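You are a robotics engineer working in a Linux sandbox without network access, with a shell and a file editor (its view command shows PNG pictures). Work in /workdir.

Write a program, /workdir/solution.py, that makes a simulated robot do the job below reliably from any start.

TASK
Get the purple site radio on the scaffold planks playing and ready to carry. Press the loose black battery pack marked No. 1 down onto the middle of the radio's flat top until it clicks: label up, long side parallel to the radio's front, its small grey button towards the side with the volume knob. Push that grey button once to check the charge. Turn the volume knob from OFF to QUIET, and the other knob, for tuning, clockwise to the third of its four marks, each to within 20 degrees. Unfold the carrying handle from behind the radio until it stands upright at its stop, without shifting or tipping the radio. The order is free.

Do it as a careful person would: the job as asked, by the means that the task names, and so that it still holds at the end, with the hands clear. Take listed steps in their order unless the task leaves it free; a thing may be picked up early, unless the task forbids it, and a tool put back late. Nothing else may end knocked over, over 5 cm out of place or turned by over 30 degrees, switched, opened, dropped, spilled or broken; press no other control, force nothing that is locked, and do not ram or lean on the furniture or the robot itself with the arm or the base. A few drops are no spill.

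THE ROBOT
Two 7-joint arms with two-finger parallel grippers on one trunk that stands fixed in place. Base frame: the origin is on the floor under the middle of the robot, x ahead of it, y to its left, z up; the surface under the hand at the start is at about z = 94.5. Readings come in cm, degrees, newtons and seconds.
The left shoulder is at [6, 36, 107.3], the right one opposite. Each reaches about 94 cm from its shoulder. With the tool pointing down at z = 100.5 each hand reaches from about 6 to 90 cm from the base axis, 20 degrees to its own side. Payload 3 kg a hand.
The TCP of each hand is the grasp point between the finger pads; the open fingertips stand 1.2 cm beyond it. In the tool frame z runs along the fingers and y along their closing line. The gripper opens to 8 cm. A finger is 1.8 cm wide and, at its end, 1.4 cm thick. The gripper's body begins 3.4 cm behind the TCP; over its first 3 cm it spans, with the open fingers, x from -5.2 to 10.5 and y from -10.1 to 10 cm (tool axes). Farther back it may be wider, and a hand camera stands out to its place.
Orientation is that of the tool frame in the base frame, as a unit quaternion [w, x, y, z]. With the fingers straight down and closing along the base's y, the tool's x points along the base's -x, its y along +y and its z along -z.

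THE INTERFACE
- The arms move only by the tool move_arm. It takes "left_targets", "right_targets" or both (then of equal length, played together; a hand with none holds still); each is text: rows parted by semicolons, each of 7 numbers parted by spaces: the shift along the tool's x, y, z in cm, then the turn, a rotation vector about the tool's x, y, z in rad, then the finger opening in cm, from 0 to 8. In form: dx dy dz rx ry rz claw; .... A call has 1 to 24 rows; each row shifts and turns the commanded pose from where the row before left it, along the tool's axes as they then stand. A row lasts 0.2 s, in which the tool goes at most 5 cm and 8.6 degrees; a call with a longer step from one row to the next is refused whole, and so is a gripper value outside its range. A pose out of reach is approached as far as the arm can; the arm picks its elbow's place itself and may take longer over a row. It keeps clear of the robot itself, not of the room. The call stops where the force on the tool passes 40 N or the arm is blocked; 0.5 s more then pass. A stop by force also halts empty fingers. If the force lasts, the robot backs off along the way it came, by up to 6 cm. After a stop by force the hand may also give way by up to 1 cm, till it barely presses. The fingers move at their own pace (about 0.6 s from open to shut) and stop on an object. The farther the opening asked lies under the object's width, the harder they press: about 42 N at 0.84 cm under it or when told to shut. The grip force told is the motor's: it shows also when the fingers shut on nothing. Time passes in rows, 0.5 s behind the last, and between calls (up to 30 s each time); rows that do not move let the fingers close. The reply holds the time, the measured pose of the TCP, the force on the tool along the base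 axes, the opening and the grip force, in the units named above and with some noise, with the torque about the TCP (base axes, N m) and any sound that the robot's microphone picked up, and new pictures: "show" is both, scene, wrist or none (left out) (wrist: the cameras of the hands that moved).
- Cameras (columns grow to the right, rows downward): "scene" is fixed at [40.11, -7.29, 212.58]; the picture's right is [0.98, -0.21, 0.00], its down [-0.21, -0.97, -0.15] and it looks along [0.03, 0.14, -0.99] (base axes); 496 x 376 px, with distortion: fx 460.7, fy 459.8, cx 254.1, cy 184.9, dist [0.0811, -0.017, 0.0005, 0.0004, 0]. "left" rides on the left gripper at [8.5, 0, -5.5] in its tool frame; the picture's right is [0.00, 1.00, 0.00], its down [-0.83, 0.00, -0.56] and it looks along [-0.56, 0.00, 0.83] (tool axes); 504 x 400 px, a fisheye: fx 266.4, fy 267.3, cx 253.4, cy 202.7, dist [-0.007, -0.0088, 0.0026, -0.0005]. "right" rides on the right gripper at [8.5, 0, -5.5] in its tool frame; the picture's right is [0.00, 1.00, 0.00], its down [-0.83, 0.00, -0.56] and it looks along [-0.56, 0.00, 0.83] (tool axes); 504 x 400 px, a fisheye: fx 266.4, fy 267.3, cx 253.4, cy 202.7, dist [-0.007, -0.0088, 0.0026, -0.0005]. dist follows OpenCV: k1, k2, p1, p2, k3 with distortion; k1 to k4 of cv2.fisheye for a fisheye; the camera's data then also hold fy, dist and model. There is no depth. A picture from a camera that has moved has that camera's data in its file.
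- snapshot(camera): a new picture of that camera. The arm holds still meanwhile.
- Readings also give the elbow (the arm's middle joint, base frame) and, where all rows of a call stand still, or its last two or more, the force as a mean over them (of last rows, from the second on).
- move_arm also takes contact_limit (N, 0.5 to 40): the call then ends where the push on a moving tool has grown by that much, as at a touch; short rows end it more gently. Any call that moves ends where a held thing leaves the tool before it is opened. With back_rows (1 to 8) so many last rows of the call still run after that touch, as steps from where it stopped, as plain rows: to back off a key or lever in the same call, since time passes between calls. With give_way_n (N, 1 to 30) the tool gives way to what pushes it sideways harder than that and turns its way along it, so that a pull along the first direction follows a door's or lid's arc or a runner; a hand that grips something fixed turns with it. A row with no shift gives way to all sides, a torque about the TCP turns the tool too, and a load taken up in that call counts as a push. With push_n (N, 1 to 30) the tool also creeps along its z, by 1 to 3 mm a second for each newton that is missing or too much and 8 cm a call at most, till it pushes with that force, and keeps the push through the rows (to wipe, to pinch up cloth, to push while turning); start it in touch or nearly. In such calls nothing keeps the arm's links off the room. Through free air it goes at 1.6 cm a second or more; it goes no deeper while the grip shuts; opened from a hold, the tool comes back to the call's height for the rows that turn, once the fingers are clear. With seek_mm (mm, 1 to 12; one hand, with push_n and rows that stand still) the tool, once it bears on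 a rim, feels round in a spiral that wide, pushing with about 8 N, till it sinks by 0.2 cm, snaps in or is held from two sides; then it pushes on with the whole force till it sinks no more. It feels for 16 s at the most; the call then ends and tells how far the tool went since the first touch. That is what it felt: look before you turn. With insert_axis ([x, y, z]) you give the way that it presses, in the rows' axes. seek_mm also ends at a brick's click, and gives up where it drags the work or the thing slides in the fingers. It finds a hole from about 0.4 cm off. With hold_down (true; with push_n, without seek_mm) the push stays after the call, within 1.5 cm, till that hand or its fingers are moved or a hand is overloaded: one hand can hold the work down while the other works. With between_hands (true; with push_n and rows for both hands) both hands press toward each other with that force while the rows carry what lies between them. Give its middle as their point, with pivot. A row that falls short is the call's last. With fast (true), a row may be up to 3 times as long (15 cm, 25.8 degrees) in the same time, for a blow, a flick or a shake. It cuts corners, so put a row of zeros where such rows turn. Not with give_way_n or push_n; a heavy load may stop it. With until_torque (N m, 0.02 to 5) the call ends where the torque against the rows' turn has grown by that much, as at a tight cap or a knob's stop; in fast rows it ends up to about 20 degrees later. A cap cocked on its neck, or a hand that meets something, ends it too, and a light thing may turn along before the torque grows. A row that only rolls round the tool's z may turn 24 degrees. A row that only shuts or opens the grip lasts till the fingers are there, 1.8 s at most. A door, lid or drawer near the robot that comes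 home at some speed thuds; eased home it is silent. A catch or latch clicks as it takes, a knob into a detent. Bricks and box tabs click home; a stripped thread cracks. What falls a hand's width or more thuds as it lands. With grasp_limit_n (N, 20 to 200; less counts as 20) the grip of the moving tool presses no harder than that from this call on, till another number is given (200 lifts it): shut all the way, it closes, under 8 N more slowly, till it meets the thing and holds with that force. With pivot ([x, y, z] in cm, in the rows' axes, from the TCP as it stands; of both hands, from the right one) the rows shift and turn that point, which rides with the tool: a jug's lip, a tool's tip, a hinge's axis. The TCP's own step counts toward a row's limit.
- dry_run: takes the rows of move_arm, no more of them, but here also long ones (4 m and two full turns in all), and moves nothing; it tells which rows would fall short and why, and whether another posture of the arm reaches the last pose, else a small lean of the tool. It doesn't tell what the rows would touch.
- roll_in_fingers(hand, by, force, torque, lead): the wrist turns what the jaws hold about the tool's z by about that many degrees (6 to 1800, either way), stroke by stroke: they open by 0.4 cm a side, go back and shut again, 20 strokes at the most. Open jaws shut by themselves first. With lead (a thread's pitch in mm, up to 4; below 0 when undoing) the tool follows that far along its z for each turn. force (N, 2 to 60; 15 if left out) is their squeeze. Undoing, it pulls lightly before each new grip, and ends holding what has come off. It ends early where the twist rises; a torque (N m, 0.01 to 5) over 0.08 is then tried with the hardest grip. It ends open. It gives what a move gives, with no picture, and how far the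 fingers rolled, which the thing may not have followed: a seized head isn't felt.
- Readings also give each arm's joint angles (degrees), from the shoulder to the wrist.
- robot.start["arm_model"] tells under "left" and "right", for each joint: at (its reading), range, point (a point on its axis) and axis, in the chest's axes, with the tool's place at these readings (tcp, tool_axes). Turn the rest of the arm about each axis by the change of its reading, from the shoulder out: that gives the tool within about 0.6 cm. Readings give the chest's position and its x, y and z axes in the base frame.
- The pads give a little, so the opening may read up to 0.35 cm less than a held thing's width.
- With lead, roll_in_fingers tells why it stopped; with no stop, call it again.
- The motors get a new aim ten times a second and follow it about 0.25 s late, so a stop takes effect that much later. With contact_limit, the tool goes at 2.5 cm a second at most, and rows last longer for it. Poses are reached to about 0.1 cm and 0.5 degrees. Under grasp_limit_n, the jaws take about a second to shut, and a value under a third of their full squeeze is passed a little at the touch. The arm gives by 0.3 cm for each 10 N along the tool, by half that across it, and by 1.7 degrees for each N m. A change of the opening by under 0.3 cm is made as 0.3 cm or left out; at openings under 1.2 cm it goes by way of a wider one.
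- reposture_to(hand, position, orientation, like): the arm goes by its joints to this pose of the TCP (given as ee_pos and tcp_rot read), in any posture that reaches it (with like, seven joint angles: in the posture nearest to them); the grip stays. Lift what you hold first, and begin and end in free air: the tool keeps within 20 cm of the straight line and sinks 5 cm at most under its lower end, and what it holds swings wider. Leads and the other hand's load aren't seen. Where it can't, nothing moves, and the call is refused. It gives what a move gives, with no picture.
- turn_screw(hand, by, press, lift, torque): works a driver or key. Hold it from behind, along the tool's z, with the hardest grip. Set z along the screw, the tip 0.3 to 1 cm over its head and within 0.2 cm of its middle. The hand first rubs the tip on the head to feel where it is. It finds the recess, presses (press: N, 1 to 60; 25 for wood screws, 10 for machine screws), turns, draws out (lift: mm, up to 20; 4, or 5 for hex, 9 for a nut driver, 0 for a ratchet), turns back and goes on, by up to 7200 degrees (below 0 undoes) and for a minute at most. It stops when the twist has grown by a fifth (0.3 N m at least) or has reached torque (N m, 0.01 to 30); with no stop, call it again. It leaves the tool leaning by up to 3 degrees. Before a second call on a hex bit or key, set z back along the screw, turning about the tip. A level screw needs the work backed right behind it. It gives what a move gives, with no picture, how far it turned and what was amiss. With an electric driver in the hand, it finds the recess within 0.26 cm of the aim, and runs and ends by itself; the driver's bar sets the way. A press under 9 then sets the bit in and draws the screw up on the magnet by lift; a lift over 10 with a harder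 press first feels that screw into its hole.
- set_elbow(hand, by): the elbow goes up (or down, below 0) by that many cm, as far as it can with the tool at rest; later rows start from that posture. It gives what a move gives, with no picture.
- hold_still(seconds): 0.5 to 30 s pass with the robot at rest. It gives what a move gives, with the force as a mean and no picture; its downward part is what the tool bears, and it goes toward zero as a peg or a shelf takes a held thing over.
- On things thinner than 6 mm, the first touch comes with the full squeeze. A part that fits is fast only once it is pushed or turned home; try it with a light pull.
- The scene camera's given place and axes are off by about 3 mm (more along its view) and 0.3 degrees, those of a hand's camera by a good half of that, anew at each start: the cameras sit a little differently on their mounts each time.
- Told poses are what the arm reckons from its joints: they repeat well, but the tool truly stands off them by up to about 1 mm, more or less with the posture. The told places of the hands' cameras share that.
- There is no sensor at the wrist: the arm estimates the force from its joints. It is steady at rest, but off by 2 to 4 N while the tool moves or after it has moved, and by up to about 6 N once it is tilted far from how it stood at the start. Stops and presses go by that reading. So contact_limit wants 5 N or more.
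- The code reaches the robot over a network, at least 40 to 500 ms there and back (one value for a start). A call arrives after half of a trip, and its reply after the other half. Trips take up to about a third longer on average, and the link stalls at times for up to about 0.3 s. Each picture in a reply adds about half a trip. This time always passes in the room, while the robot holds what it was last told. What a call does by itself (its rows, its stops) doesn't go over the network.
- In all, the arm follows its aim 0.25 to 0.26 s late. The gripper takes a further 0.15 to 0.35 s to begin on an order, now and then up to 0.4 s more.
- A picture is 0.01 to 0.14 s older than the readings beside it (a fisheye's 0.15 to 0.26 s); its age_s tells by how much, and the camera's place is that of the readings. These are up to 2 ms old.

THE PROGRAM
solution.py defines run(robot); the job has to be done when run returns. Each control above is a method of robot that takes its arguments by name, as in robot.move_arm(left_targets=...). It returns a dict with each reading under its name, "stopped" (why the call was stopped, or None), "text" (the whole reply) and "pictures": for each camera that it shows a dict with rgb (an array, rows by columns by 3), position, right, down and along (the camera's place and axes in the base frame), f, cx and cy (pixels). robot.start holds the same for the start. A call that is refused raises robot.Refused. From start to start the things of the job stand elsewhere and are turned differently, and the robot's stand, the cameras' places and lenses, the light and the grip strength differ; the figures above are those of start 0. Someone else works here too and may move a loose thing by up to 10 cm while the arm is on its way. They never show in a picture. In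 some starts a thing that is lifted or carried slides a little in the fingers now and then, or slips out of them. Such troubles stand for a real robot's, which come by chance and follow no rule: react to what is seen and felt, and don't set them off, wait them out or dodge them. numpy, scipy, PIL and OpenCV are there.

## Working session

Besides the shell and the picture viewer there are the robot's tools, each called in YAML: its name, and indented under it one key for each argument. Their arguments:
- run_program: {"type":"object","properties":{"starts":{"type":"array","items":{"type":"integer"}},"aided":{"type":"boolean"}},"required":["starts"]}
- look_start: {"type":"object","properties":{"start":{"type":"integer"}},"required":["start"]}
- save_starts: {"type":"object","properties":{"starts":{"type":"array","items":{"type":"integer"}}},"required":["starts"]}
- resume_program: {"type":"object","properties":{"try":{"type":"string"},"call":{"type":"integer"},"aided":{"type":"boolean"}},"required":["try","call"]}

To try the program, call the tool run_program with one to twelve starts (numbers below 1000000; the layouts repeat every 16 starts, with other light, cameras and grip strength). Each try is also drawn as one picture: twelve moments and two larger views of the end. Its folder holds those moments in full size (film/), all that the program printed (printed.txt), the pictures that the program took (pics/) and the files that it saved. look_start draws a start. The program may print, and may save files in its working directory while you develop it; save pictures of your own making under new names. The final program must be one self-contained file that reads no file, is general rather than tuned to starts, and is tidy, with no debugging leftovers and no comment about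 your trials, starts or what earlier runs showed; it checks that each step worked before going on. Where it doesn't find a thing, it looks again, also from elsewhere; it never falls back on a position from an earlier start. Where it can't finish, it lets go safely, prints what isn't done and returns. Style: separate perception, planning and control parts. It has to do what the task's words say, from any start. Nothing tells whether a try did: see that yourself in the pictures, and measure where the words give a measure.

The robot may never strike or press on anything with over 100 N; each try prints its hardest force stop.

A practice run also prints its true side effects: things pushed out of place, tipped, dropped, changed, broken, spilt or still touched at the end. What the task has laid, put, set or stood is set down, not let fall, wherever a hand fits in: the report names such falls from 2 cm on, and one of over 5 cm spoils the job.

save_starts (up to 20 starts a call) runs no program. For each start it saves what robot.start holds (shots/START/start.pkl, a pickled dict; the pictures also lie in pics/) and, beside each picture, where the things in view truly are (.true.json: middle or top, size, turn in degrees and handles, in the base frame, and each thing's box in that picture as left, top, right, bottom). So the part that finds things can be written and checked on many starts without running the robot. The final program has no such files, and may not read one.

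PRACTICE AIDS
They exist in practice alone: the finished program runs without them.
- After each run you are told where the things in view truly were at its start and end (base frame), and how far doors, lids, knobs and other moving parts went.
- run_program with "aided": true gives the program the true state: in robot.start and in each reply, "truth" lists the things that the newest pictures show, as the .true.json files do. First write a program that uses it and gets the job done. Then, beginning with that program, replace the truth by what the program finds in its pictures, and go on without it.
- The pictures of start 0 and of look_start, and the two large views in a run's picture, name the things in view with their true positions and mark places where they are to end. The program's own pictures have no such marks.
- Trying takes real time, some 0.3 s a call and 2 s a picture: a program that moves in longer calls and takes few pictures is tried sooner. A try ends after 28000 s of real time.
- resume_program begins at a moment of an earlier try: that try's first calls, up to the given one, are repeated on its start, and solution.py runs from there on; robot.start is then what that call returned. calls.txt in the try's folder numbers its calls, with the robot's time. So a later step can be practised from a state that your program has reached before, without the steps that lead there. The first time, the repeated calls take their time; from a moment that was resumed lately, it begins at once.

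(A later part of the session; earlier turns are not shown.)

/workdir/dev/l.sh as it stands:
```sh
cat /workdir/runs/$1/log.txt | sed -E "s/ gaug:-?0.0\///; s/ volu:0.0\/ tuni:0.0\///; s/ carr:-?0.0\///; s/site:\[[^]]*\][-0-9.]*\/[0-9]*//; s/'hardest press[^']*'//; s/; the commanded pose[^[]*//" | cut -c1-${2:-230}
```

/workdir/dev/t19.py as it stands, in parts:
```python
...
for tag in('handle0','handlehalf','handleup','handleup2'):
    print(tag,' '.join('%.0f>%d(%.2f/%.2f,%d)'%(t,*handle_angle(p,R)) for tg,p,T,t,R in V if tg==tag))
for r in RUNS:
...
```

```bash
cd /workdir/dev; sh l.sh 038_start237 220 | tail -50; cat d/25_read.py d/90_dev.py
```

```text
    pointer_angle -0.80
    pointer_angle -104.15
#153 r 14  > 303.0 [49.05, 10.46, 107.95] F [-4.8, 0.8, -1.3] w 3.0 q [106, 13, -50, 124, -99, 53, -150]  
#154 r 1  > 303.9 [50.32, 10.51, 107.96] F [-5.7, -0.4, -2.6] w 3.0 q [105, 14, -50, 122, -99, 51, -149]  
#155 r 7 {'contact_limit': 8} > 306.1 [52.11, 10.44, 107.95] F [-10.8, -2.6, -0.2] w 2.98 q [102, 16, -50, 120, -100, 49, -148]  
#156 r 1 {'grasp_limit_n': 20} > 308.2 [52.14, 10.5, 108.1] F [-11.1, -2.3, 4.7] w 1.11 q [102, 16, -50, 120, -100, 49, -148]  
#157 r 24  > 314.3 [52.22, 10.5, 108.1] F [-14.4, -4.1, 6.9] w 1.01 q [100, 15, -47, 120, -101, 49, -10]  
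#158 r 1  > 316.3 [52.2, 10.52, 108.13] F [-4.6, 0.1, -2.8] w 2.98 q [100, 15, -47, 121, -102, 49, -9]  
#159 r 4  > 317.9 [49.37, 10.45, 108.43] F [-1.6, 0.0, -1.7] w 2.98 q [102, 11, -45, 124, -100, 53, -11]  
#160 r 5  > 319.7 [47.37, 15.52, 108.01] F [-3.8, -1.1, -1.8] w 2.98 q [106, 22, -44, 117, -99, 61, -41]  
#162 snap 25 right see_front  volu:90.1/ tuni:138.9/ batt:[60.6, 15.5, 123.6]-90.0/0
    follow <[ 62.87  15.51 120.66] 0.0>
    pointer_angle 34.53
    display_lit True
#163 r 17  > 325.7 [30.02, -20.13, 134.14] F [-0.9, 0.5, -0.9] w 2.98 q [107, -59, -29, 113, -29, 119, -104]  
#164 r 13  > 329.1 [27.03, -31.0, 137.19] F [-1.8, 0.4, -1.7] w 2.98 q [69, -56, -18, 112, -18, 122, -41]  
#165 r 13  > 332.4 [24.03, -41.91, 140.19] F [-0.3, -1.0, -1.2] w 2.98 q [31, -54, -14, 107, -14, 126, 14]  
#167 snap 26 scene search_pictures  volu:90.1/ tuni:138.9/
    spot_radio <[ 63.4  15.6 120.7] 0.0>
#168 l 13  > 337.8 [64.87, 15.71, 134.34] F [-0.8, -1.1, -0.5] w 7.99 q [37, 22, -29, 50, 12, 107, 14]  
#170 snap 27 left survey_radio  volu:90.1/ tuni:138.9/ batt:[60.6, 15.5, 123.6]-90.0/0
    spot_radio <[ 63.02  15.18 120.7 ] 3.0>
    locate <[ 62.95  15.54 120.7 ] 0.1>
#171 l 13  > 342.8 [63.0, 15.18, 134.31] F [1.4, 0.1, -0.1] w 7.99 q [31, 20, -17, 51, 6, 110, -70]  
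#173 snap 28 left survey_radio  volu:90.1/ tuni:138.9/ batt:[60.6, 15.5, 123.6]-90.0/0
    spot_radio <[ 63.42  15.18 120.7 ] 0.0>
    locate <[ 62.94  15.53 120.68] 0.0>
#174 l 14  > 348.2 [72.36, 32.22, 130.48] F [-0.9, -1.1, 0.2] w 7.99 q [16, 14, -16, 71, 3, 81, -178]  
#175 l 9  > 350.9 [80.49, 26.13, 120.6] F [-0.6, -0.4, -1.2] w 7.99 q [-8, 42, 0, 54, 69, 95, -189]  
#177 snap 29 left raise_handle  volu:90.1/ tuni:138.9/ batt:[60.6, 15.5, 123.6]-90.0/0
    handle_angle 1
#178 l 1  > 353.7 [80.49, 26.15, 120.65] F [-0.5, -0.1, -1.6] w 7.99 q [-8, 42, 0, 55, 69, 95, -188]  
#179 l 5 {'contact_limit': 8} > 356.5 [80.49, 21.22, 120.72] F [1.2, 0.7, -2.7] w 7.99 q [-4, 40, 1, 57, 69, 91, -189]  
#180 l 20 {'contact_limit': 14} > 361.2 [79.02, 21.2, 129.45] F [3.9, 0.4, -7.8] w 7.99 q [-5, 39, 2, 49, 69, 94, -179]  
#181 l 19 {'contact_limit': 14} > 365.8 [71.25, 21.18, 133.82] F [3.5, -0.3, -1.1] w 7.99 q [-6, 19, 3, 74, 69, 93, -184]  
#182 l 3  > 367.2 [70.96, 21.13, 133.65] F [2.2, -0.3, -1.9] w 7.99 q [-6, 18, 2, 75, 69, 93, -184]  
#183 l 3  > 368.6 [70.94, 21.14, 133.56] F [0.7, -0.4, -2.4] w 7.99 q [-6, 18, 2, 75, 69, 92, -184]  
#184 l 2  > 369.8 [70.83, 21.15, 133.65] F [2.8, 0.6, -3.9] w 7.99 q [-7, 18, 3, 75, 69, 93, -184]  
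#185 l 3  > 371.1 [70.82, 21.15, 133.66] F [2.9, 0.6, -4.0] w 7.99 q [-7, 18, 3, 75, 69, 93, -184]  
#186 l 2  > 372.3 [70.55, 21.12, 133.73] F [5.5, 0.6, -5.3] w 7.99 q [-6, 17, 3, 76, 69, 93, -184]  
#187 l 3  > 373.6 [70.53, 21.13, 133.74] F [4.7, 0.8, -4.9] w 7.99 q [-6, 17, 3, 76, 69, 93, -184]  
#188 l 9  > 376.2 [71.55, 27.16, 133.51] F [-1.2, -1.2, -3.7] w 7.99 q [-11, 22, 1, 69, 69, 99, -184]  
#190 snap 30 left raise_handle  volu:90.0/ tuni:138.9/ carr:87.3/ batt:[60.0, 15.5, 123.6]-90.0/1
    handle_angle 89
#191 l 5  > 379.7 [71.49, 29.51, 138.2] F [0.0, 0.0, -2.8] w 7.99 q [-11, 40, 1, 24, 53, 114, -166]  ['left hand out of reach, approached as far as the arm can: row 4 (row 4: the arm is stretched; short by 1.7 cm and 7.0
#192 l 4  > 381.5 [61.47, 39.5, 138.17] F [1.9, -1.8, -1.7] w 7.99 q [-22, 11, 0, 68, 50, 113, -185]  
#193 l 4  > 383.0 [61.42, 41.78, 140.12] F [0.9, -1.0, -3.4] w 7.99 q [-24, 16, 0, 58, 52, 118, -183]  
#194 l 14  > 386.6 [42.72, 41.89, 141.72] F [0.5, -0.6, -1.0] w 7.99 q [-26, -22, 11, 88, 4, 113, -104]  
#195 l 13  > 390.0 [24.01, 42.01, 139.97] F [-1.5, -0.1, 0.2] w 7.99 q [-51, -52, 10, 109, 10, 122, -40]  
#196 l 1 reposture_to > 393.5 [24.04, 41.99, 139.97] F [-1.6, -0.4, -0.8] w 7.99 q [39, -56, -16, 108, -17, 127, 20]  


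def lamps_lit(picture, pack):
    """Whether the pack's gauge glows green."""
    red, green, blue = picture.at(picture.logs, pack @ (grid(0.6, 2.2, 0.1) + LAMPS)).reshape(-1, 3).T
    return np.percentile(green - np.maximum(red, blue), 75) > 0.2


def label_shows(picture, pack, outward):
    """Whether the white label is on that upright face of a pack that lies on its side."""
    width, height, _ = FACES["side"]
    face = grid(4.5, 2.0, 0.1) @ turn("x", 90) + [0, np.sign(outward @ pack.rot[:, 1]) * width / 2, -height / 2]
    darkest, lightest = np.percentile(picture.at(picture.white, pack @ face), (20, 92))
    return lightest - darkest > 0.7


def display_lit(picture, radio):
    """Whether the radio's display shows bright figures."""
    half, low, high = BEZEL
    patch = grid((high - low) / 2 - 0.6, half - 0.6, 0.1) @ turn("y", 90) + [FACE_X, 0, (low + high) / 2]
    return np.percentile(picture.at(picture.grey, radio @ patch), 90) > 1.8


def pointer_angle(picture, radio, knob_y):
    """Angle of a knob's white pointer, clockwise from upright, or None if it does not show."""
    patch = grid(0.45, 0.5, 0.05) + 0.75 * X
    angles, scores = np.arange(-180, 180, 2), []
    for angle in angles:
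        points = patch @ (turn("x", angle) @ turn("y", -90)).T + [POINTER_X, knob_y, KNOB_Z]
        white = picture.at(picture.white, radio @ points)
        scores.append((white[6:-6] - np.maximum(white[:-12], white[12:])).mean(axis=1).max())
    if max(scores) < 0.45:
        return None
    best = angles[np.argmax(scores)]
    return best + np.average(wrap(angles - best), weights=np.maximum(scores - 0.8 * max(scores), 0))


def handle_angle(picture, radio):
    """Angle of the handle above its folded place by the outline of its tubes, or None if it does not show."""
    eye = radio.inverse() @ picture.pose.pos
    angles, rocking = np.arange(-5, 101), np.linspace(-0.9, 0.3, 7)
    outward = np.array([turn("y", -angle) @ X for angle in angles])[:, None]
    scores = np.zeros((len(rocking), len(angles)))
    for (near, far, radius), side in itertools.product(HANDLE_TUBES, (1, -1)):
        distance, y = np.linspace(near, far, 12).T[..., None]
        axis = HINGE + distance * outward + side * y * Y
        across = unit(np.cross(axis[:, -1:] - axis[:, :1], eye - axis))
        for (row, shift), rim in itertools.product(enumerate(rocking), (across, -across)):
            inner, outer = (picture.pixels(radio @ (axis + shift * X + rim * (radius + gap))) for gap in (-0.15, 0.15))
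            steps = np.abs(sample(picture.logs, inner) - sample(picture.logs, outer)).max(axis=-1)
            scores[row] += np.mean(np.minimum(steps, 0.25) * picture.shows(outer), axis=1) / 12
    return angles[scores.max(axis=0).argmax()] if scores.max() > 0.16 else None


# ---- dev wrapper
import pickle, traceback
np.set_printoptions(precision=2, suppress=True, linewidth=200)
def LOGT(*a): print(*a, file=open('log.txt', 'a'))
class Proxy:
    def __init__(s, r): s.r = r; s.start = r.start; s.Refused = r.Refused; s.n = 0; s.calls = 0; s.T = {}
    def __getattr__(s, name):
        def call(**k):
            s.calls += 1
            try: rep = getattr(s.r, name)(**k)
            except s.Refused as e: LOGT('REFUSED', name, e); raise
            if name == 'snapshot':
                c = k['camera']; f = sys._getframe(2).f_code.co_name
                if f == 'look_from': f = sys._getframe(3).f_code.co_name
                pickle.dump({'pic': rep['pictures'][c], 'truth': rep.get('truth')}, open(f'{s.n:02d}_{f.replace("_","")}_{c}.pkl', 'wb'))
                s.T = {t['name']: t for t in rep.get('truth') or [] if not (t['name'] == 'battery pack' and t['centre'][1] > 34)}
                LOGT(f'#{s.calls} snap', s.n, c, f, ' '.join(f"{t['name'].split()[-2][:4]}:{t['centre'] if 'yaw' in t else ''}{t.get('yaw',t.get('now'))}/{t.get('tilt','')}" for t in s.T.values() if 'radio' in t['name'] or 'batt' in t['name'])); s.n += 1
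            elif name != 'hold_still':
                h = k.get('hand') or ('left' if 'left_targets' in k else 'right'); known = ('time_s', 'left_', 'right_', 'chest', 'left joints', 'right joints', 'stopped')
                extra = [l[:170] for l in rep['text'].split('\n') if not l.startswith(known) and not l.startswith('stops so far')]
                opt = {a: b for a, b in k.items() if 'targets' not in a} if name == 'move_arm' else name
                LOGT(f'#{s.calls}', h[0], k.get(h + '_targets', '').count(';') + 1, opt or '', '>', rep['time_s'], rep[h + '_ee_pos'], 'F', rep[h + '_force'], 'w', rep[h + '_grip_width'], 'q', [round(v) for v in rep[h + '_joint angles']], (rep['stopped'] or '')[:80].replace('the force on the tool changed by as', 'CONTACT'), extra or '')
            return rep
        return call
import sys
def show(v):
    if isinstance(v, Pose): return f'<{v.pos} {v.yaw:.1f}>'
    if isinstance(v, tuple): return ' '.join(show(x) for x in v)
    return f'{v:.2f}' if isinstance(v, (float, np.floating)) else str(v)
def logged(f):
    def g(*a, **k):
        r = f(*a, **k); LOGT('   ', f.__name__, show(r)); return r
    return g
for _n in ('spot_pack', 'spot_radio', 'pointer_angle', 'handle_angle', 'lamps_lit', 'display_lit', 'label_shows'):
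    globals()[_n] = logged(globals()[_n])
Tracker.locate = logged(Tracker.locate); Tracker.follow = logged(Tracker.follow)
def _ti(self, *a): LOGT('TROUBLE', *a); Exception.__init__(self, *a)
Trouble.__init__ = _ti
_run = run
def run(robot):
    if 'arm_model' not in robot.start:
        robot.start['arm_model'] = {h: {'point': [[6, 36 * s, 0]]} for h, s in (('left', 1), ('right', -1))}
    _run(Proxy(robot))
```

```bash
cd /workdir/dev; for r in $(ls ../runs | grep -E '^0(2[0-9]|3[0-9])_'); do if grep -q pointer_angle ../runs/$r/log.txt 2>/dev/null; then echo == $r; sh l.sh $r 400 | sed -E 's/ q \[[^]]*\]//' | awk '/follow/{f=$0} /see_front/{k=1} k&&/r 7 \{.contact|l 7 \{.contact|[lr] 8 \{.contact/{print f; print; getline; print; getline; print}' | cut -c1-130; fi; done | tail -120
```

```text
== 025_start200
    follow <[ 48.06  -3.76 120.76] 2.1>
#119 l 7 {'contact_limit': 8} > 214.5 [35.54, 0.78, 108.08] F [-3.4, 1.0, 3.9] w 3.0 stopped in row 3 (left hand): CONTACT much as
#120 l 2  > 215.5 [33.53, 0.67, 108.17] F [-2.4, 0.1, 2.7] w 3.0  
TROUBLE the fingers met something on their way round the knob
    follow <[ 48.05  -3.74 120.72] 2.1>
#142 l 7 {'contact_limit': 8} > 264.7 [35.42, 0.83, 108.19] F [-2.7, 1.7, 8.3] w 3.0 stopped in row 2 (left hand): CONTACT much as
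#143 l 3  > 265.9 [33.72, 0.78, 108.27] F [1.9, -0.2, 11.8] w 3.0  
TROUBLE the fingers met something on their way round the knob
    follow <[ 48.04  -3.74 120.74] 2.1>
#166 l 7 {'contact_limit': 8} > 315.8 [35.55, 0.8, 108.08] F [-3.3, 0.9, 3.5] w 3.0 stopped in row 3 (left hand): CONTACT much as 
#167 l 3  > 317.0 [33.55, 0.72, 108.19] F [-2.6, -0.1, 2.3] w 3.0  
TROUBLE the fingers met something on their way round the knob
== 025_start201
    follow <[ 53.77  10.97 120.64] -0.1>
#133 r 7 {'contact_limit': 8} > 229.6 [43.34, 16.05, 107.87] F [-0.2, 0.8, -0.9] w 3.03  
#134 r 1 {'grasp_limit_n': 20} > 232.0 [43.35, 16.03, 107.93] F [1.1, 1.1, 0.6] w 0.9  
#135 r 16  > 235.8 [43.3, 16.0, 107.92] F [2.0, -0.9, 2.0] w 0.9  ['heard: click']
    follow <[ 53.76  10.98 120.63] -0.2>
#143 r 7 {'contact_limit': 8} > 247.0 [43.33, 6.01, 107.95] F [1.4, 1.4, -1.3] w 3.0  
#144 r 1 {'grasp_limit_n': 20} > 249.4 [43.32, 6.0, 107.94] F [3.3, 1.0, -1.2] w 0.9  
#145 r 24  > 254.8 [43.4, 6.01, 107.99] F [3.1, 0.4, -1.5] w 0.9  
== 025_start202
    follow <[ 52.79  17.12 120.73] -1.7>
#174 r 7 {'contact_limit': 8} > 300.4 [42.5, 22.49, 108.01] F [-5.1, 1.7, -1.0] w 3.02  
#175 r 1 {'grasp_limit_n': 20} > 302.6 [42.47, 22.5, 108.0] F [-4.5, 1.7, -0.7] w 0.9  
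#176 r 15  > 306.1 [42.44, 22.4, 108.07] F [-6.0, -2.0, 1.7] w 0.9  ['heard: click']
    follow <[ 52.72  17.11 120.72] -1.7>
#184 r 7 {'contact_limit': 8} > 317.4 [42.14, 12.46, 108.07] F [-5.3, 1.4, -1.5] w 3.0  
#185 r 1 {'grasp_limit_n': 20} > 320.1 [42.15, 12.42, 107.96] F [-3.8, 1.2, -3.7] w 0.9  
#186 r 24  > 325.5 [42.15, 12.37, 108.03] F [-4.9, 1.5, -1.1] w 0.9  
== 025_start203
    follow <[ 57.82  12.45 120.73] -0.0>
#145 r 7 {'contact_limit': 8} > 231.0 [47.32, 17.54, 108.02] F [-3.1, -1.1, 2.0] w 3.01  
#146 r 1 {'grasp_limit_n': 20} > 232.9 [47.29, 17.53, 108.06] F [-2.6, -2.1, 7.1] w 0.9  
#147 r 15  > 236.5 [47.22, 17.5, 107.99] F [-5.8, -0.1, 7.0] w 0.9  ['heard: click']
    follow <[ 57.64  12.45 120.71] 0.0>
#155 r 7 {'contact_limit': 8} > 247.4 [47.24, 7.41, 108.03] F [-4.6, 0.5, 0.4] w 3.01  
#156 r 1 {'grasp_limit_n': 20} > 249.4 [47.26, 7.43, 108.04] F [-2.7, -0.9, 2.8] w 0.9  
#157 r 24  > 254.8 [47.29, 7.57, 107.97] F [1.7, 5.4, 2.5] w 0.9  
== 025_start204
    follow <[ 54.13  11.03 120.71] -0.2>
#120 r 7 {'contact_limit': 8} > 236.2 [43.67, 16.09, 108.01] F [-4.2, 3.8, -3.7] w 3.02  
#121 r 1 {'grasp_limit_n': 20} > 239.1 [43.65, 16.09, 107.98] F [-4.1, 3.7, -3.6] w 0.9  
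#122 r 16  > 243.1 [43.63, 16.04, 108.01] F [-6.4, 4.1, -2.7] w 0.9  ['heard: click']
    follow <[ 54.04  11.04 120.7 ] -0.1>
#131 r 7 {'contact_limit': 8} > 257.2 [43.64, 6.06, 107.99] F [-4.5, 3.8, -3.8] w 3.01  
#132 r 1 {'grasp_limit_n': 20} > 259.6 [43.56, 6.13, 107.97] F [-3.4, 4.9, -2.9] w 0.9  
#133 r 24  > 265.2 [43.5, 6.0, 108.02] F [-6.6, 0.8, -0.4] w 0.9  
== 025_start205
    follow <[ 62.8   15.34 120.71] 0.1>
#271 r 7 {'contact_limit': 8} > 459.0 [52.27, 20.33, 107.96] F [0.7, -0.2, 0.3] w 3.04  
#272 r 1 {'grasp_limit_n': 20} > 461.3 [52.26, 20.31, 108.01] F [1.4, -0.1, 0.9] w 0.88  
#273 r 15  > 464.9 [52.2, 20.42, 107.83] F [2.2, 3.9, -0.2] w 0.91  ['heard: click']
    follow <[ 62.77  15.34 120.7 ] 0.2>
#281 r 7 {'contact_limit': 8} > 476.5 [52.26, 10.29, 108.01] F [0.6, -0.2, 0.4] w 3.01  
#282 r 1 {'grasp_limit_n': 20} > 478.4 [52.26, 10.3, 108.04] F [0.7, 0.1, 2.4] w 0.91  
#283 r 24  > 483.9 [52.25, 10.46, 107.92] F [3.6, 6.3, -0.4] w 0.91  
== 025_start206
    follow <[ 57.67   8.93 120.68] -0.1>
#112 r 7 {'contact_limit': 8} > 210.4 [47.2, 14.01, 107.95] F [-0.2, 1.2, -1.4] w 2.96  
#113 r 1 {'grasp_limit_n': 20} > 212.1 [47.2, 14.01, 107.97] F [-0.2, 1.3, -1.2] w 0.91  
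#114 r 15  > 215.9 [47.26, 14.01, 108.02] F [0.5, 1.4, -0.5] w 0.91  ['heard: click']
    follow <[ 57.76   8.94 120.68] -0.1>
#122 r 7 {'contact_limit': 8} > 228.4 [47.24, 4.0, 107.95] F [-1.0, 1.3, -1.4] w 2.99  
#123 r 1 {'grasp_limit_n': 20} > 230.4 [47.17, 4.03, 107.96] F [-2.1, 0.7, 0.8] w 0.91  
#124 r 24  > 235.9 [47.18, 3.98, 108.01] F [-3.0, -0.4, 3.4] w 0.91  
== 025_start207
    follow <[ 57.86   8.96 120.69] -0.2>
#109 r 7 {'contact_limit': 8} > 185.8 [47.34, 14.05, 107.97] F [2.3, 1.1, -4.4] w 3.04  
#110 r 1 {'grasp_limit_n': 20} > 188.2 [47.35, 13.98, 108.03] F [3.5, 0.7, -2.6] w 0.91  
#111 r 15  > 191.8 [47.36, 13.96, 108.05] F [4.9, 1.2, -4.7] w 0.91  ['heard: click']
    follow <[ 57.86   8.98 120.68] -0.1>
#119 r 7 {'contact_limit': 8} > 203.1 [47.36, 3.96, 107.97] F [3.8, 1.2, -3.5] w 3.0  
#120 r 1 {'grasp_limit_n': 20} > 204.9 [47.31, 4.0, 107.99] F [3.9, 2.2, -2.5] w 0.91  
#121 r 24  > 210.3 [47.3, 3.95, 108.02] F [4.5, -2.2, -2.9] w 0.91  
== 038_start227
    follow <[ 56.67  18.88 120.71] 3.5>
#107 r 7 {'contact_limit': 8} > 183.7 [45.62, 23.24, 108.03] F [-4.6, -2.1, 1.4] w 3.01  
#108 r 1 {'grasp_limit_n': 20} > 185.5 [45.69, 23.26, 108.13] F [-4.8, 0.4, 3.9] w 1.11  
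#109 r 15  > 189.7 [45.63, 23.32, 108.12] F [-9.3, -2.4, 7.2] w 0.9  ['heard: click']
    follow <[ 56.67  18.91 120.69] 3.4>
#117 r 7 {'contact_limit': 8} > 201.7 [46.26, 13.35, 108.03] F [-7.8, -3.0, 1.5] w 2.97  
#118 r 1 {'grasp_limit_n': 20} > 203.9 [46.3, 13.39, 108.12] F [-4.8, 0.0, 4.8] w 1.09  
#119 r 24  > 209.3 [46.37, 13.31, 108.16] F [-10.2, -3.4, 11.8] w 1.0  
== 038_start232
    follow <[ 48.06  -3.73 120.76] 2.1>
#133 l 7 {'contact_limit': 8} > 254.2 [37.21, 0.82, 108.07] F [-6.8, 0.5, -1.0] w 2.88  
#134 l 1 {'grasp_limit_n': 20} > 256.0 [37.22, 0.73, 108.09] F [-4.9, -1.9, 0.8] w 1.1  
#135 l 16  > 259.9 [37.18, 0.91, 108.0] F [-11.7, 0.6, -1.4] w 0.91  ['heard: click']
    follow <[ 48.08  -3.72 120.78] 2.1>
#144 l 7 {'contact_limit': 8} > 273.6 [37.57, -9.14, 108.0] F [-9.9, 0.9, -1.2] w 3.0  
#145 l 1 {'grasp_limit_n': 20} > 275.9 [37.54, -9.16, 108.1] F [-8.9, 1.4, 1.2] w 1.1  
#146 l 24  > 281.4 [37.69, -9.09, 108.0] F [-12.7, 4.9, -0.8] w 1.01  
== 038_start234
    follow <[ 52.92  17.15 120.64] -1.7>
#141 r 7 {'contact_limit': 8} > 253.7 [42.25, 22.52, 107.98] F [-6.3, -0.3, 0.7] w 2.97  
#142 r 1 {'grasp_limit_n': 20} > 255.2 [42.28, 22.59, 108.08] F [-5.7, 1.1, 1.4] w 1.1  
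#143 r 16  > 259.0 [42.32, 22.44, 108.25] F [-10.5, -0.6, 12.0] w 0.9  ['heard: click']
    follow <[ 52.93  17.15 120.64] -1.8>
#151 r 7 {'contact_limit': 8} > 270.8 [42.0, 12.53, 108.03] F [-0.3, 0.3, -0.7] w 2.99 stopped in row 7 (right hand): CONTACT much
#152 r 2  > 271.8 [40.03, 12.53, 108.27] F [0.5, 1.5, -0.3] w 2.99  
TROUBLE the fingers met something on their way round the knob
    follow <[ 52.92  17.19 120.68] -1.8>
#175 r 7 {'contact_limit': 8} > 318.9 [41.99, 12.56, 107.98] F [0.0, 1.2, 0.4] w 2.99 stopped in row 7 (right hand): CONTACT much 
#176 r 2  > 319.9 [40.02, 12.67, 108.33] F [-0.9, 0.3, -0.1] w 2.99  
TROUBLE the fingers met something on their way round the knob
    follow <[ 52.91  17.19 120.67] -1.8>
#199 r 7 {'contact_limit': 8} > 367.0 [42.01, 12.56, 108.06] F [-1.5, -0.7, 0.6] w 2.99 stopped in row 7 (right hand): CONTACT muc
#200 r 3  > 368.2 [40.07, 12.64, 108.36] F [-0.1, 0.1, -0.6] w 2.99  
TROUBLE the fingers met something on their way round the knob
== 038_start237
    follow <[ 62.82  15.49 120.66] 0.1>
#145 r 7 {'contact_limit': 8} > 286.8 [52.07, 20.5, 108.02] F [-9.5, -2.4, -0.7] w 2.97  
#146 r 1 {'grasp_limit_n': 20} > 289.4 [52.12, 20.51, 108.09] F [-7.4, -0.1, 0.4] w 1.11  
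#147 r 15  > 293.2 [52.12, 20.53, 108.11] F [-14.8, -3.7, 6.6] w 0.9  ['heard: click']
    follow <[ 62.84  15.48 120.66] 0.1>
#155 r 7 {'contact_limit': 8} > 306.1 [52.11, 10.44, 107.95] F [-10.8, -2.6, -0.2] w 2.98  
#156 r 1 {'grasp_limit_n': 20} > 308.2 [52.14, 10.5, 108.1] F [-11.1, -2.3, 4.7] w 1.11  
#157 r 24  > 314.3 [52.22, 10.5, 108.1] F [-14.4, -4.1, 6.9] w 1.01  
```

```bash
cd /workdir/dev; cat last.py; ls ../runs/038_start234/ | head -60; python last.py /tmp/k.png 2 1 038_start234:28
```

```text
import sys,pickle,glob
from cam import *
out,sc,cols=sys.argv[1],float(sys.argv[2]),int(sys.argv[3]); ims=[]
for a in sys.argv[4:]:
    run,idx=a.split(':'); fs=sorted(glob.glob(f'/workdir/runs/{run}/*.pkl'))
    ims+=[gam(pickle.load(open(fs[int(i)],'rb'))['pic']['rgb'],0.75) for i in idx.split(',')]
save(out,cv2.resize(tile(ims,cols),None,fx=sc,fy=sc,interpolation=cv2.INTER_CUBIC))
00_searchpictures_scene.pkl
01_surveyradio_left.pkl
02_surveyradio_left.pkl
03_searchpictures_scene.pkl
04_seepack_right.pkl
05_seepack_right.pkl
06_seepack_right.pkl
07_seepack_right.pkl
08_seepack_right.pkl
09_seepack_right.pkl
10_seepack_right.pkl
11_searchpictures_scene.pkl
12_seepack_left.pkl
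13_seepack_left.pkl
14_seepack_left.pkl
15_searchpictures_scene.pkl
16_surveyradio_left.pkl
17_surveyradio_left.pkl
18_seepack_left.pkl
19_checkcharge_left.pkl
20_searchpictures_scene.pkl
21_surveyradio_left.pkl
22_surveyradio_left.pkl
23_seefront_right.pkl
24_seefront_right.pkl
25_searchpictures_scene.pkl
26_surveyradio_left.pkl
27_surveyradio_left.pkl
28_seefront_right.pkl
29_searchpictures_scene.pkl
30_surveyradio_left.pkl
31_surveyradio_left.pkl
32_seefront_right.pkl
33_searchpictures_scene.pkl
34_surveyradio_left.pkl
35_surveyradio_left.pkl
36_raisehandle_left.pkl
37_raisehandle_left.pkl
calls.txt
film
film.png
log.txt
pics
printed.txt
solution.py
```

View /tmp/k.png

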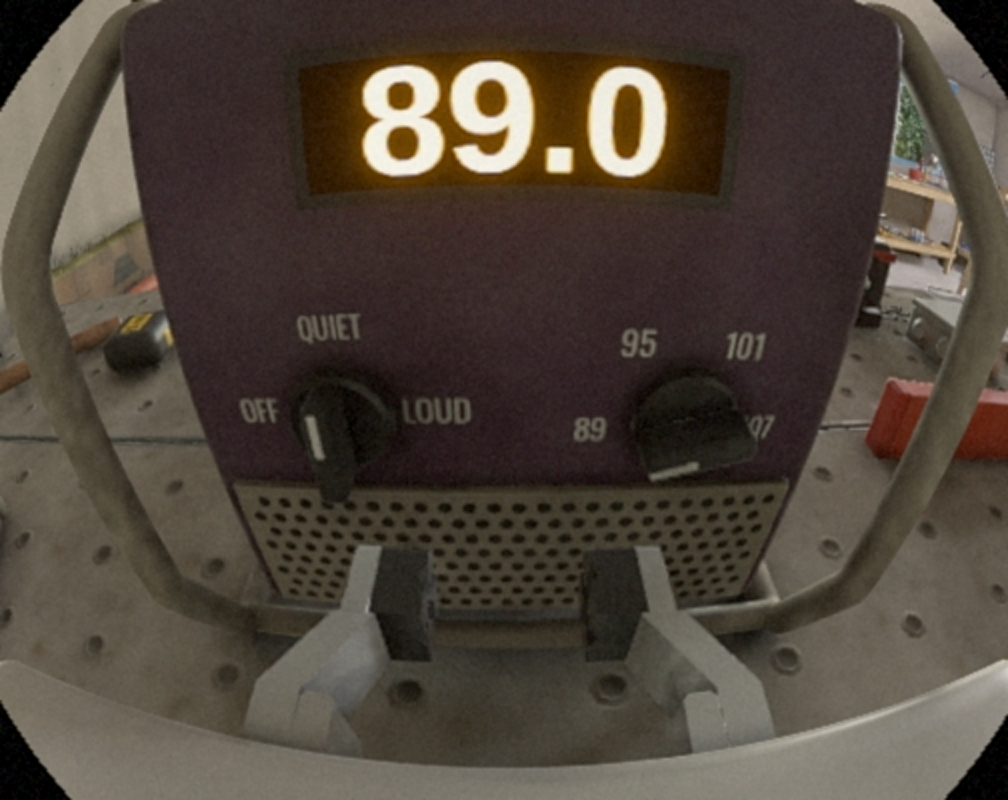

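```bash
cd /workdir/dev; for r in $(ls ../runs | grep -E '^0(2[0-9]|3[0-9])_'); do if grep -q handle_angle ../runs/$r/log.txt 2>/dev/null; then echo "== $r $(grep -o 'carr:[0-9.]*' ../runs/$r/log.txt | tail -1) $(grep handle_angle ../runs/$r/log.txt | tr -d '\n' | sed 's/ *handle_angle//g')"; sh l.sh $r 400 | awk '/handle_angle/{k++} k==1' | sed -E 's/ q \[[^]]*\]//' | grep -E "limit': 14|limit': 8|l 3  >|l 9  >" | sed -E 's/.*F \[([^,]*), [^,]*, ([^]]*)\].*/\1\/\2/' | tr '\n' ' '; echo; fi; done; cat mk.sh res.sh; grep -n "181\|182\|183" ../runs/038_start237/calls.txt | cut -c1-150
```

```text
== 024_start106 carr:90.0  0 91
0.6/-2.3 5.6/-5.2 4.3/-2.1 3.1/-1.0 3.4/-1.2 4.0/-0.7 3.2/-1.9 3.7/-3.2 3.8/-3.6 4.1/-4.3 9.0/-2.6 0.7/-1.8 
== 025_start200 carr:89.9  1 90
-2.5/-0.8 1.5/-2.9 0.6/-1.9 0.8/-1.9 -0.4/-1.0 -2.4/-1.8 0.5/-1.7 1.8/-2.1 -3.1/-2.2 
== 025_start201 carr:90.0  1 91
-2.2/-3.6 2.6/-6.5 1.9/-0.9 -0.4/-1.6 -0.4/-0.6 -0.5/-1.8 0.6/-3.6 1.4/-3.6 2.3/-4.4 9.0/-2.5 -3.1/-1.1 
== 025_start202 carr:90.0  0 92
0.3/-3.2 3.0/-6.6 5.6/-1.8 5.6/0.2 5.1/0.1 5.0/-1.0 5.3/0.2 3.0/-1.6 5.4/-3.7 5.8/-4.4 9.6/-3.3 
== 025_start203 carr:90.0  1 91
-2.1/-1.9 3.2/-4.9 5.5/-0.5 3.3/-0.1 3.5/-2.2 1.0/-1.5 3.6/-1.0 4.1/-1.6 8.1/1.9 -3.2/1.2 
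== 025_start204 carr:90.0  1 91
-1.3/-4.4 6.2/-5.7 4.0/-3.6 3.0/-2.4 3.4/-1.9 3.5/-3.5 3.5/-3.6 2.6/-5.9 9.5/-4.8 -0.1/-3.8 
== 025_start205 carr:90.0  0 91
2.2/-2.4 3.4/-6.3 4.5/-3.1 5.1/-1.5 4.2/-1.6 3.1/-2.5 3.2/-3.6 3.6/-5.8 8.1/-1.7 -0.6/-2.9 
== 025_start206 carr:90.0  1 91
1.4/-4.5 6.4/-7.2 4.5/-3.0 4.0/-3.4 3.8/-3.5 4.1/-4.0 3.5/-3.3 2.1/-3.7 4.6/-6.7 4.4/-6.5 9.6/-7.1 0.4/-3.9 
== 025_start207 carr:90.0  0 91
-0.1/-0.4 3.8/-3.0 5.4/0.6 5.9/3.4 5.3/3.4 4.1/3.2 3.7/2.1 3.8/0.5 4.5/0.6 6.8/0.8 10.7/2.0 
== 038_start227 carr:90.0  1 91
1.5/1.2 4.5/0.0 4.0/2.7 1.8/2.7 3.4/3.4 1.9/4.0 3.3/2.1 2.9/3.2 1.6/2.9 4.0/2.7 7.6/0.3 -1.3/1.8 
== 038_start232 carr:90.0  0 91
-4.3/-1.8 1.3/-4.3 0.9/-1.0 0.4/0.1 0.5/-0.6 -0.5/-1.1 0.3/-1.2 -0.7/-3.6 2.5/-3.5 5.0/-1.0 5.6/-1.1 -2.1/-1.9 
== 038_start234 carr:90.0  0 91
-4.2/1.8 0.1/-1.8 -0.6/1.7 -0.6/1.7 -1.1/2.0 -2.4/2.4 0.8/-0.1 0.9/0.2 0.9/0.3 1.2/1.0 -3.3/0.6 
== 038_start237 carr:87.3  1 89
1.2/-2.7 3.9/-7.8 3.5/-1.1 2.2/-1.9 0.7/-2.4 2.9/-4.0 4.7/-4.9 -1.2/-3.7 
cd /workdir/dev/d; if [ "$1" = final ]; then cat [1-4]*.py > ../../solution.py; else cat [1-4]*.py 90_dev.py $1 > ../../solution.py; fi; python -m py_compile ../../solution.py
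sh /workdir/dev/mk.sh ../x_res.py; echo "PLACE=[$1,$2,100.3]" >> /workdir/solution.py
181:181 365.8 s move_arm
182:182 367.2 s move_arm
183:183 368.6 s move_arm
```

```bash
cd /workdir/dev; sh l.sh 038_start237 330 | grep -n -B8 -A8 'force on\|40 N' | sed -E 's/ q \[[^]]*\]//' | cut -c1-260 | head -60; cat ../runs/038_start237/printed.txt
```

```text
26-    locate <[ 52.94  -2.96 100.33] -0.2>
27-#22 r 14  > 40.1 [52.94, -2.04, 134.19] F [-0.4, -1.5, 0.7] w 7.99  
28-#23 r 14  > 43.7 [53.0, -2.02, 107.99] F [-0.3, -0.6, 1.4] w 7.99  
29-#24 r 3  > 45.0 [52.88, -2.05, 107.9] F [-0.2, -1.4, 0.5] w 7.99  
30-#26 snap 6 right see_pack  batt:[53.0, -3.0, 97.4]0.0/0
31-    spot_pack 0.84 <[ 52.83  -2.88 100.33] -2.0>
32-    locate <[ 52.85  -2.8  100.26] 0.0>
33-#27 r 19 {'contact_limit': 6} > 51.4 [52.93, -2.05, 102.46] F [-0.3, -0.9, 1.2] w 7.0  
34:#28 r 12 {'contact_limit': 6} > 53.9 [52.94, -2.06, 101.81] F [0.3, -2.7, 1.0] w 7.0 stopped in row 9 (right hand): the force on the tool passed its limit at 40 N (t 
35-#29 r 4 {'push_n': 11} > 55.4 [53.02, -1.96, 101.8] F [-4.0, -6.4, 10.1] w 6.99  
36-#30 r 12 {'push_n': 11} > 58.6 [53.15, -5.54, 101.77] F [0.4, 3.0, 17.7] w 7.0  
37-#31 r 5  > 60.3 [52.91, -5.62, 106.94] F [0.1, -2.0, -0.8] w 7.0  
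38-#32 r 1  > 61.8 [52.93, -5.8, 107.81] F [-0.2, -0.2, -0.1] w 7.99  
39-#33 r 3  > 63.1 [52.82, -5.7, 107.92] F [-0.1, -1.5, -1.4] w 7.99  
40-#35 snap 7 right see_pack  batt:[53.2, -6.0, 97.4]1.0/0
41-    spot_pack 0.85 <[ 53.    -5.69 100.26] -2.0>
42-    locate <[ 53.02  -5.83 100.25] 0.9>
```

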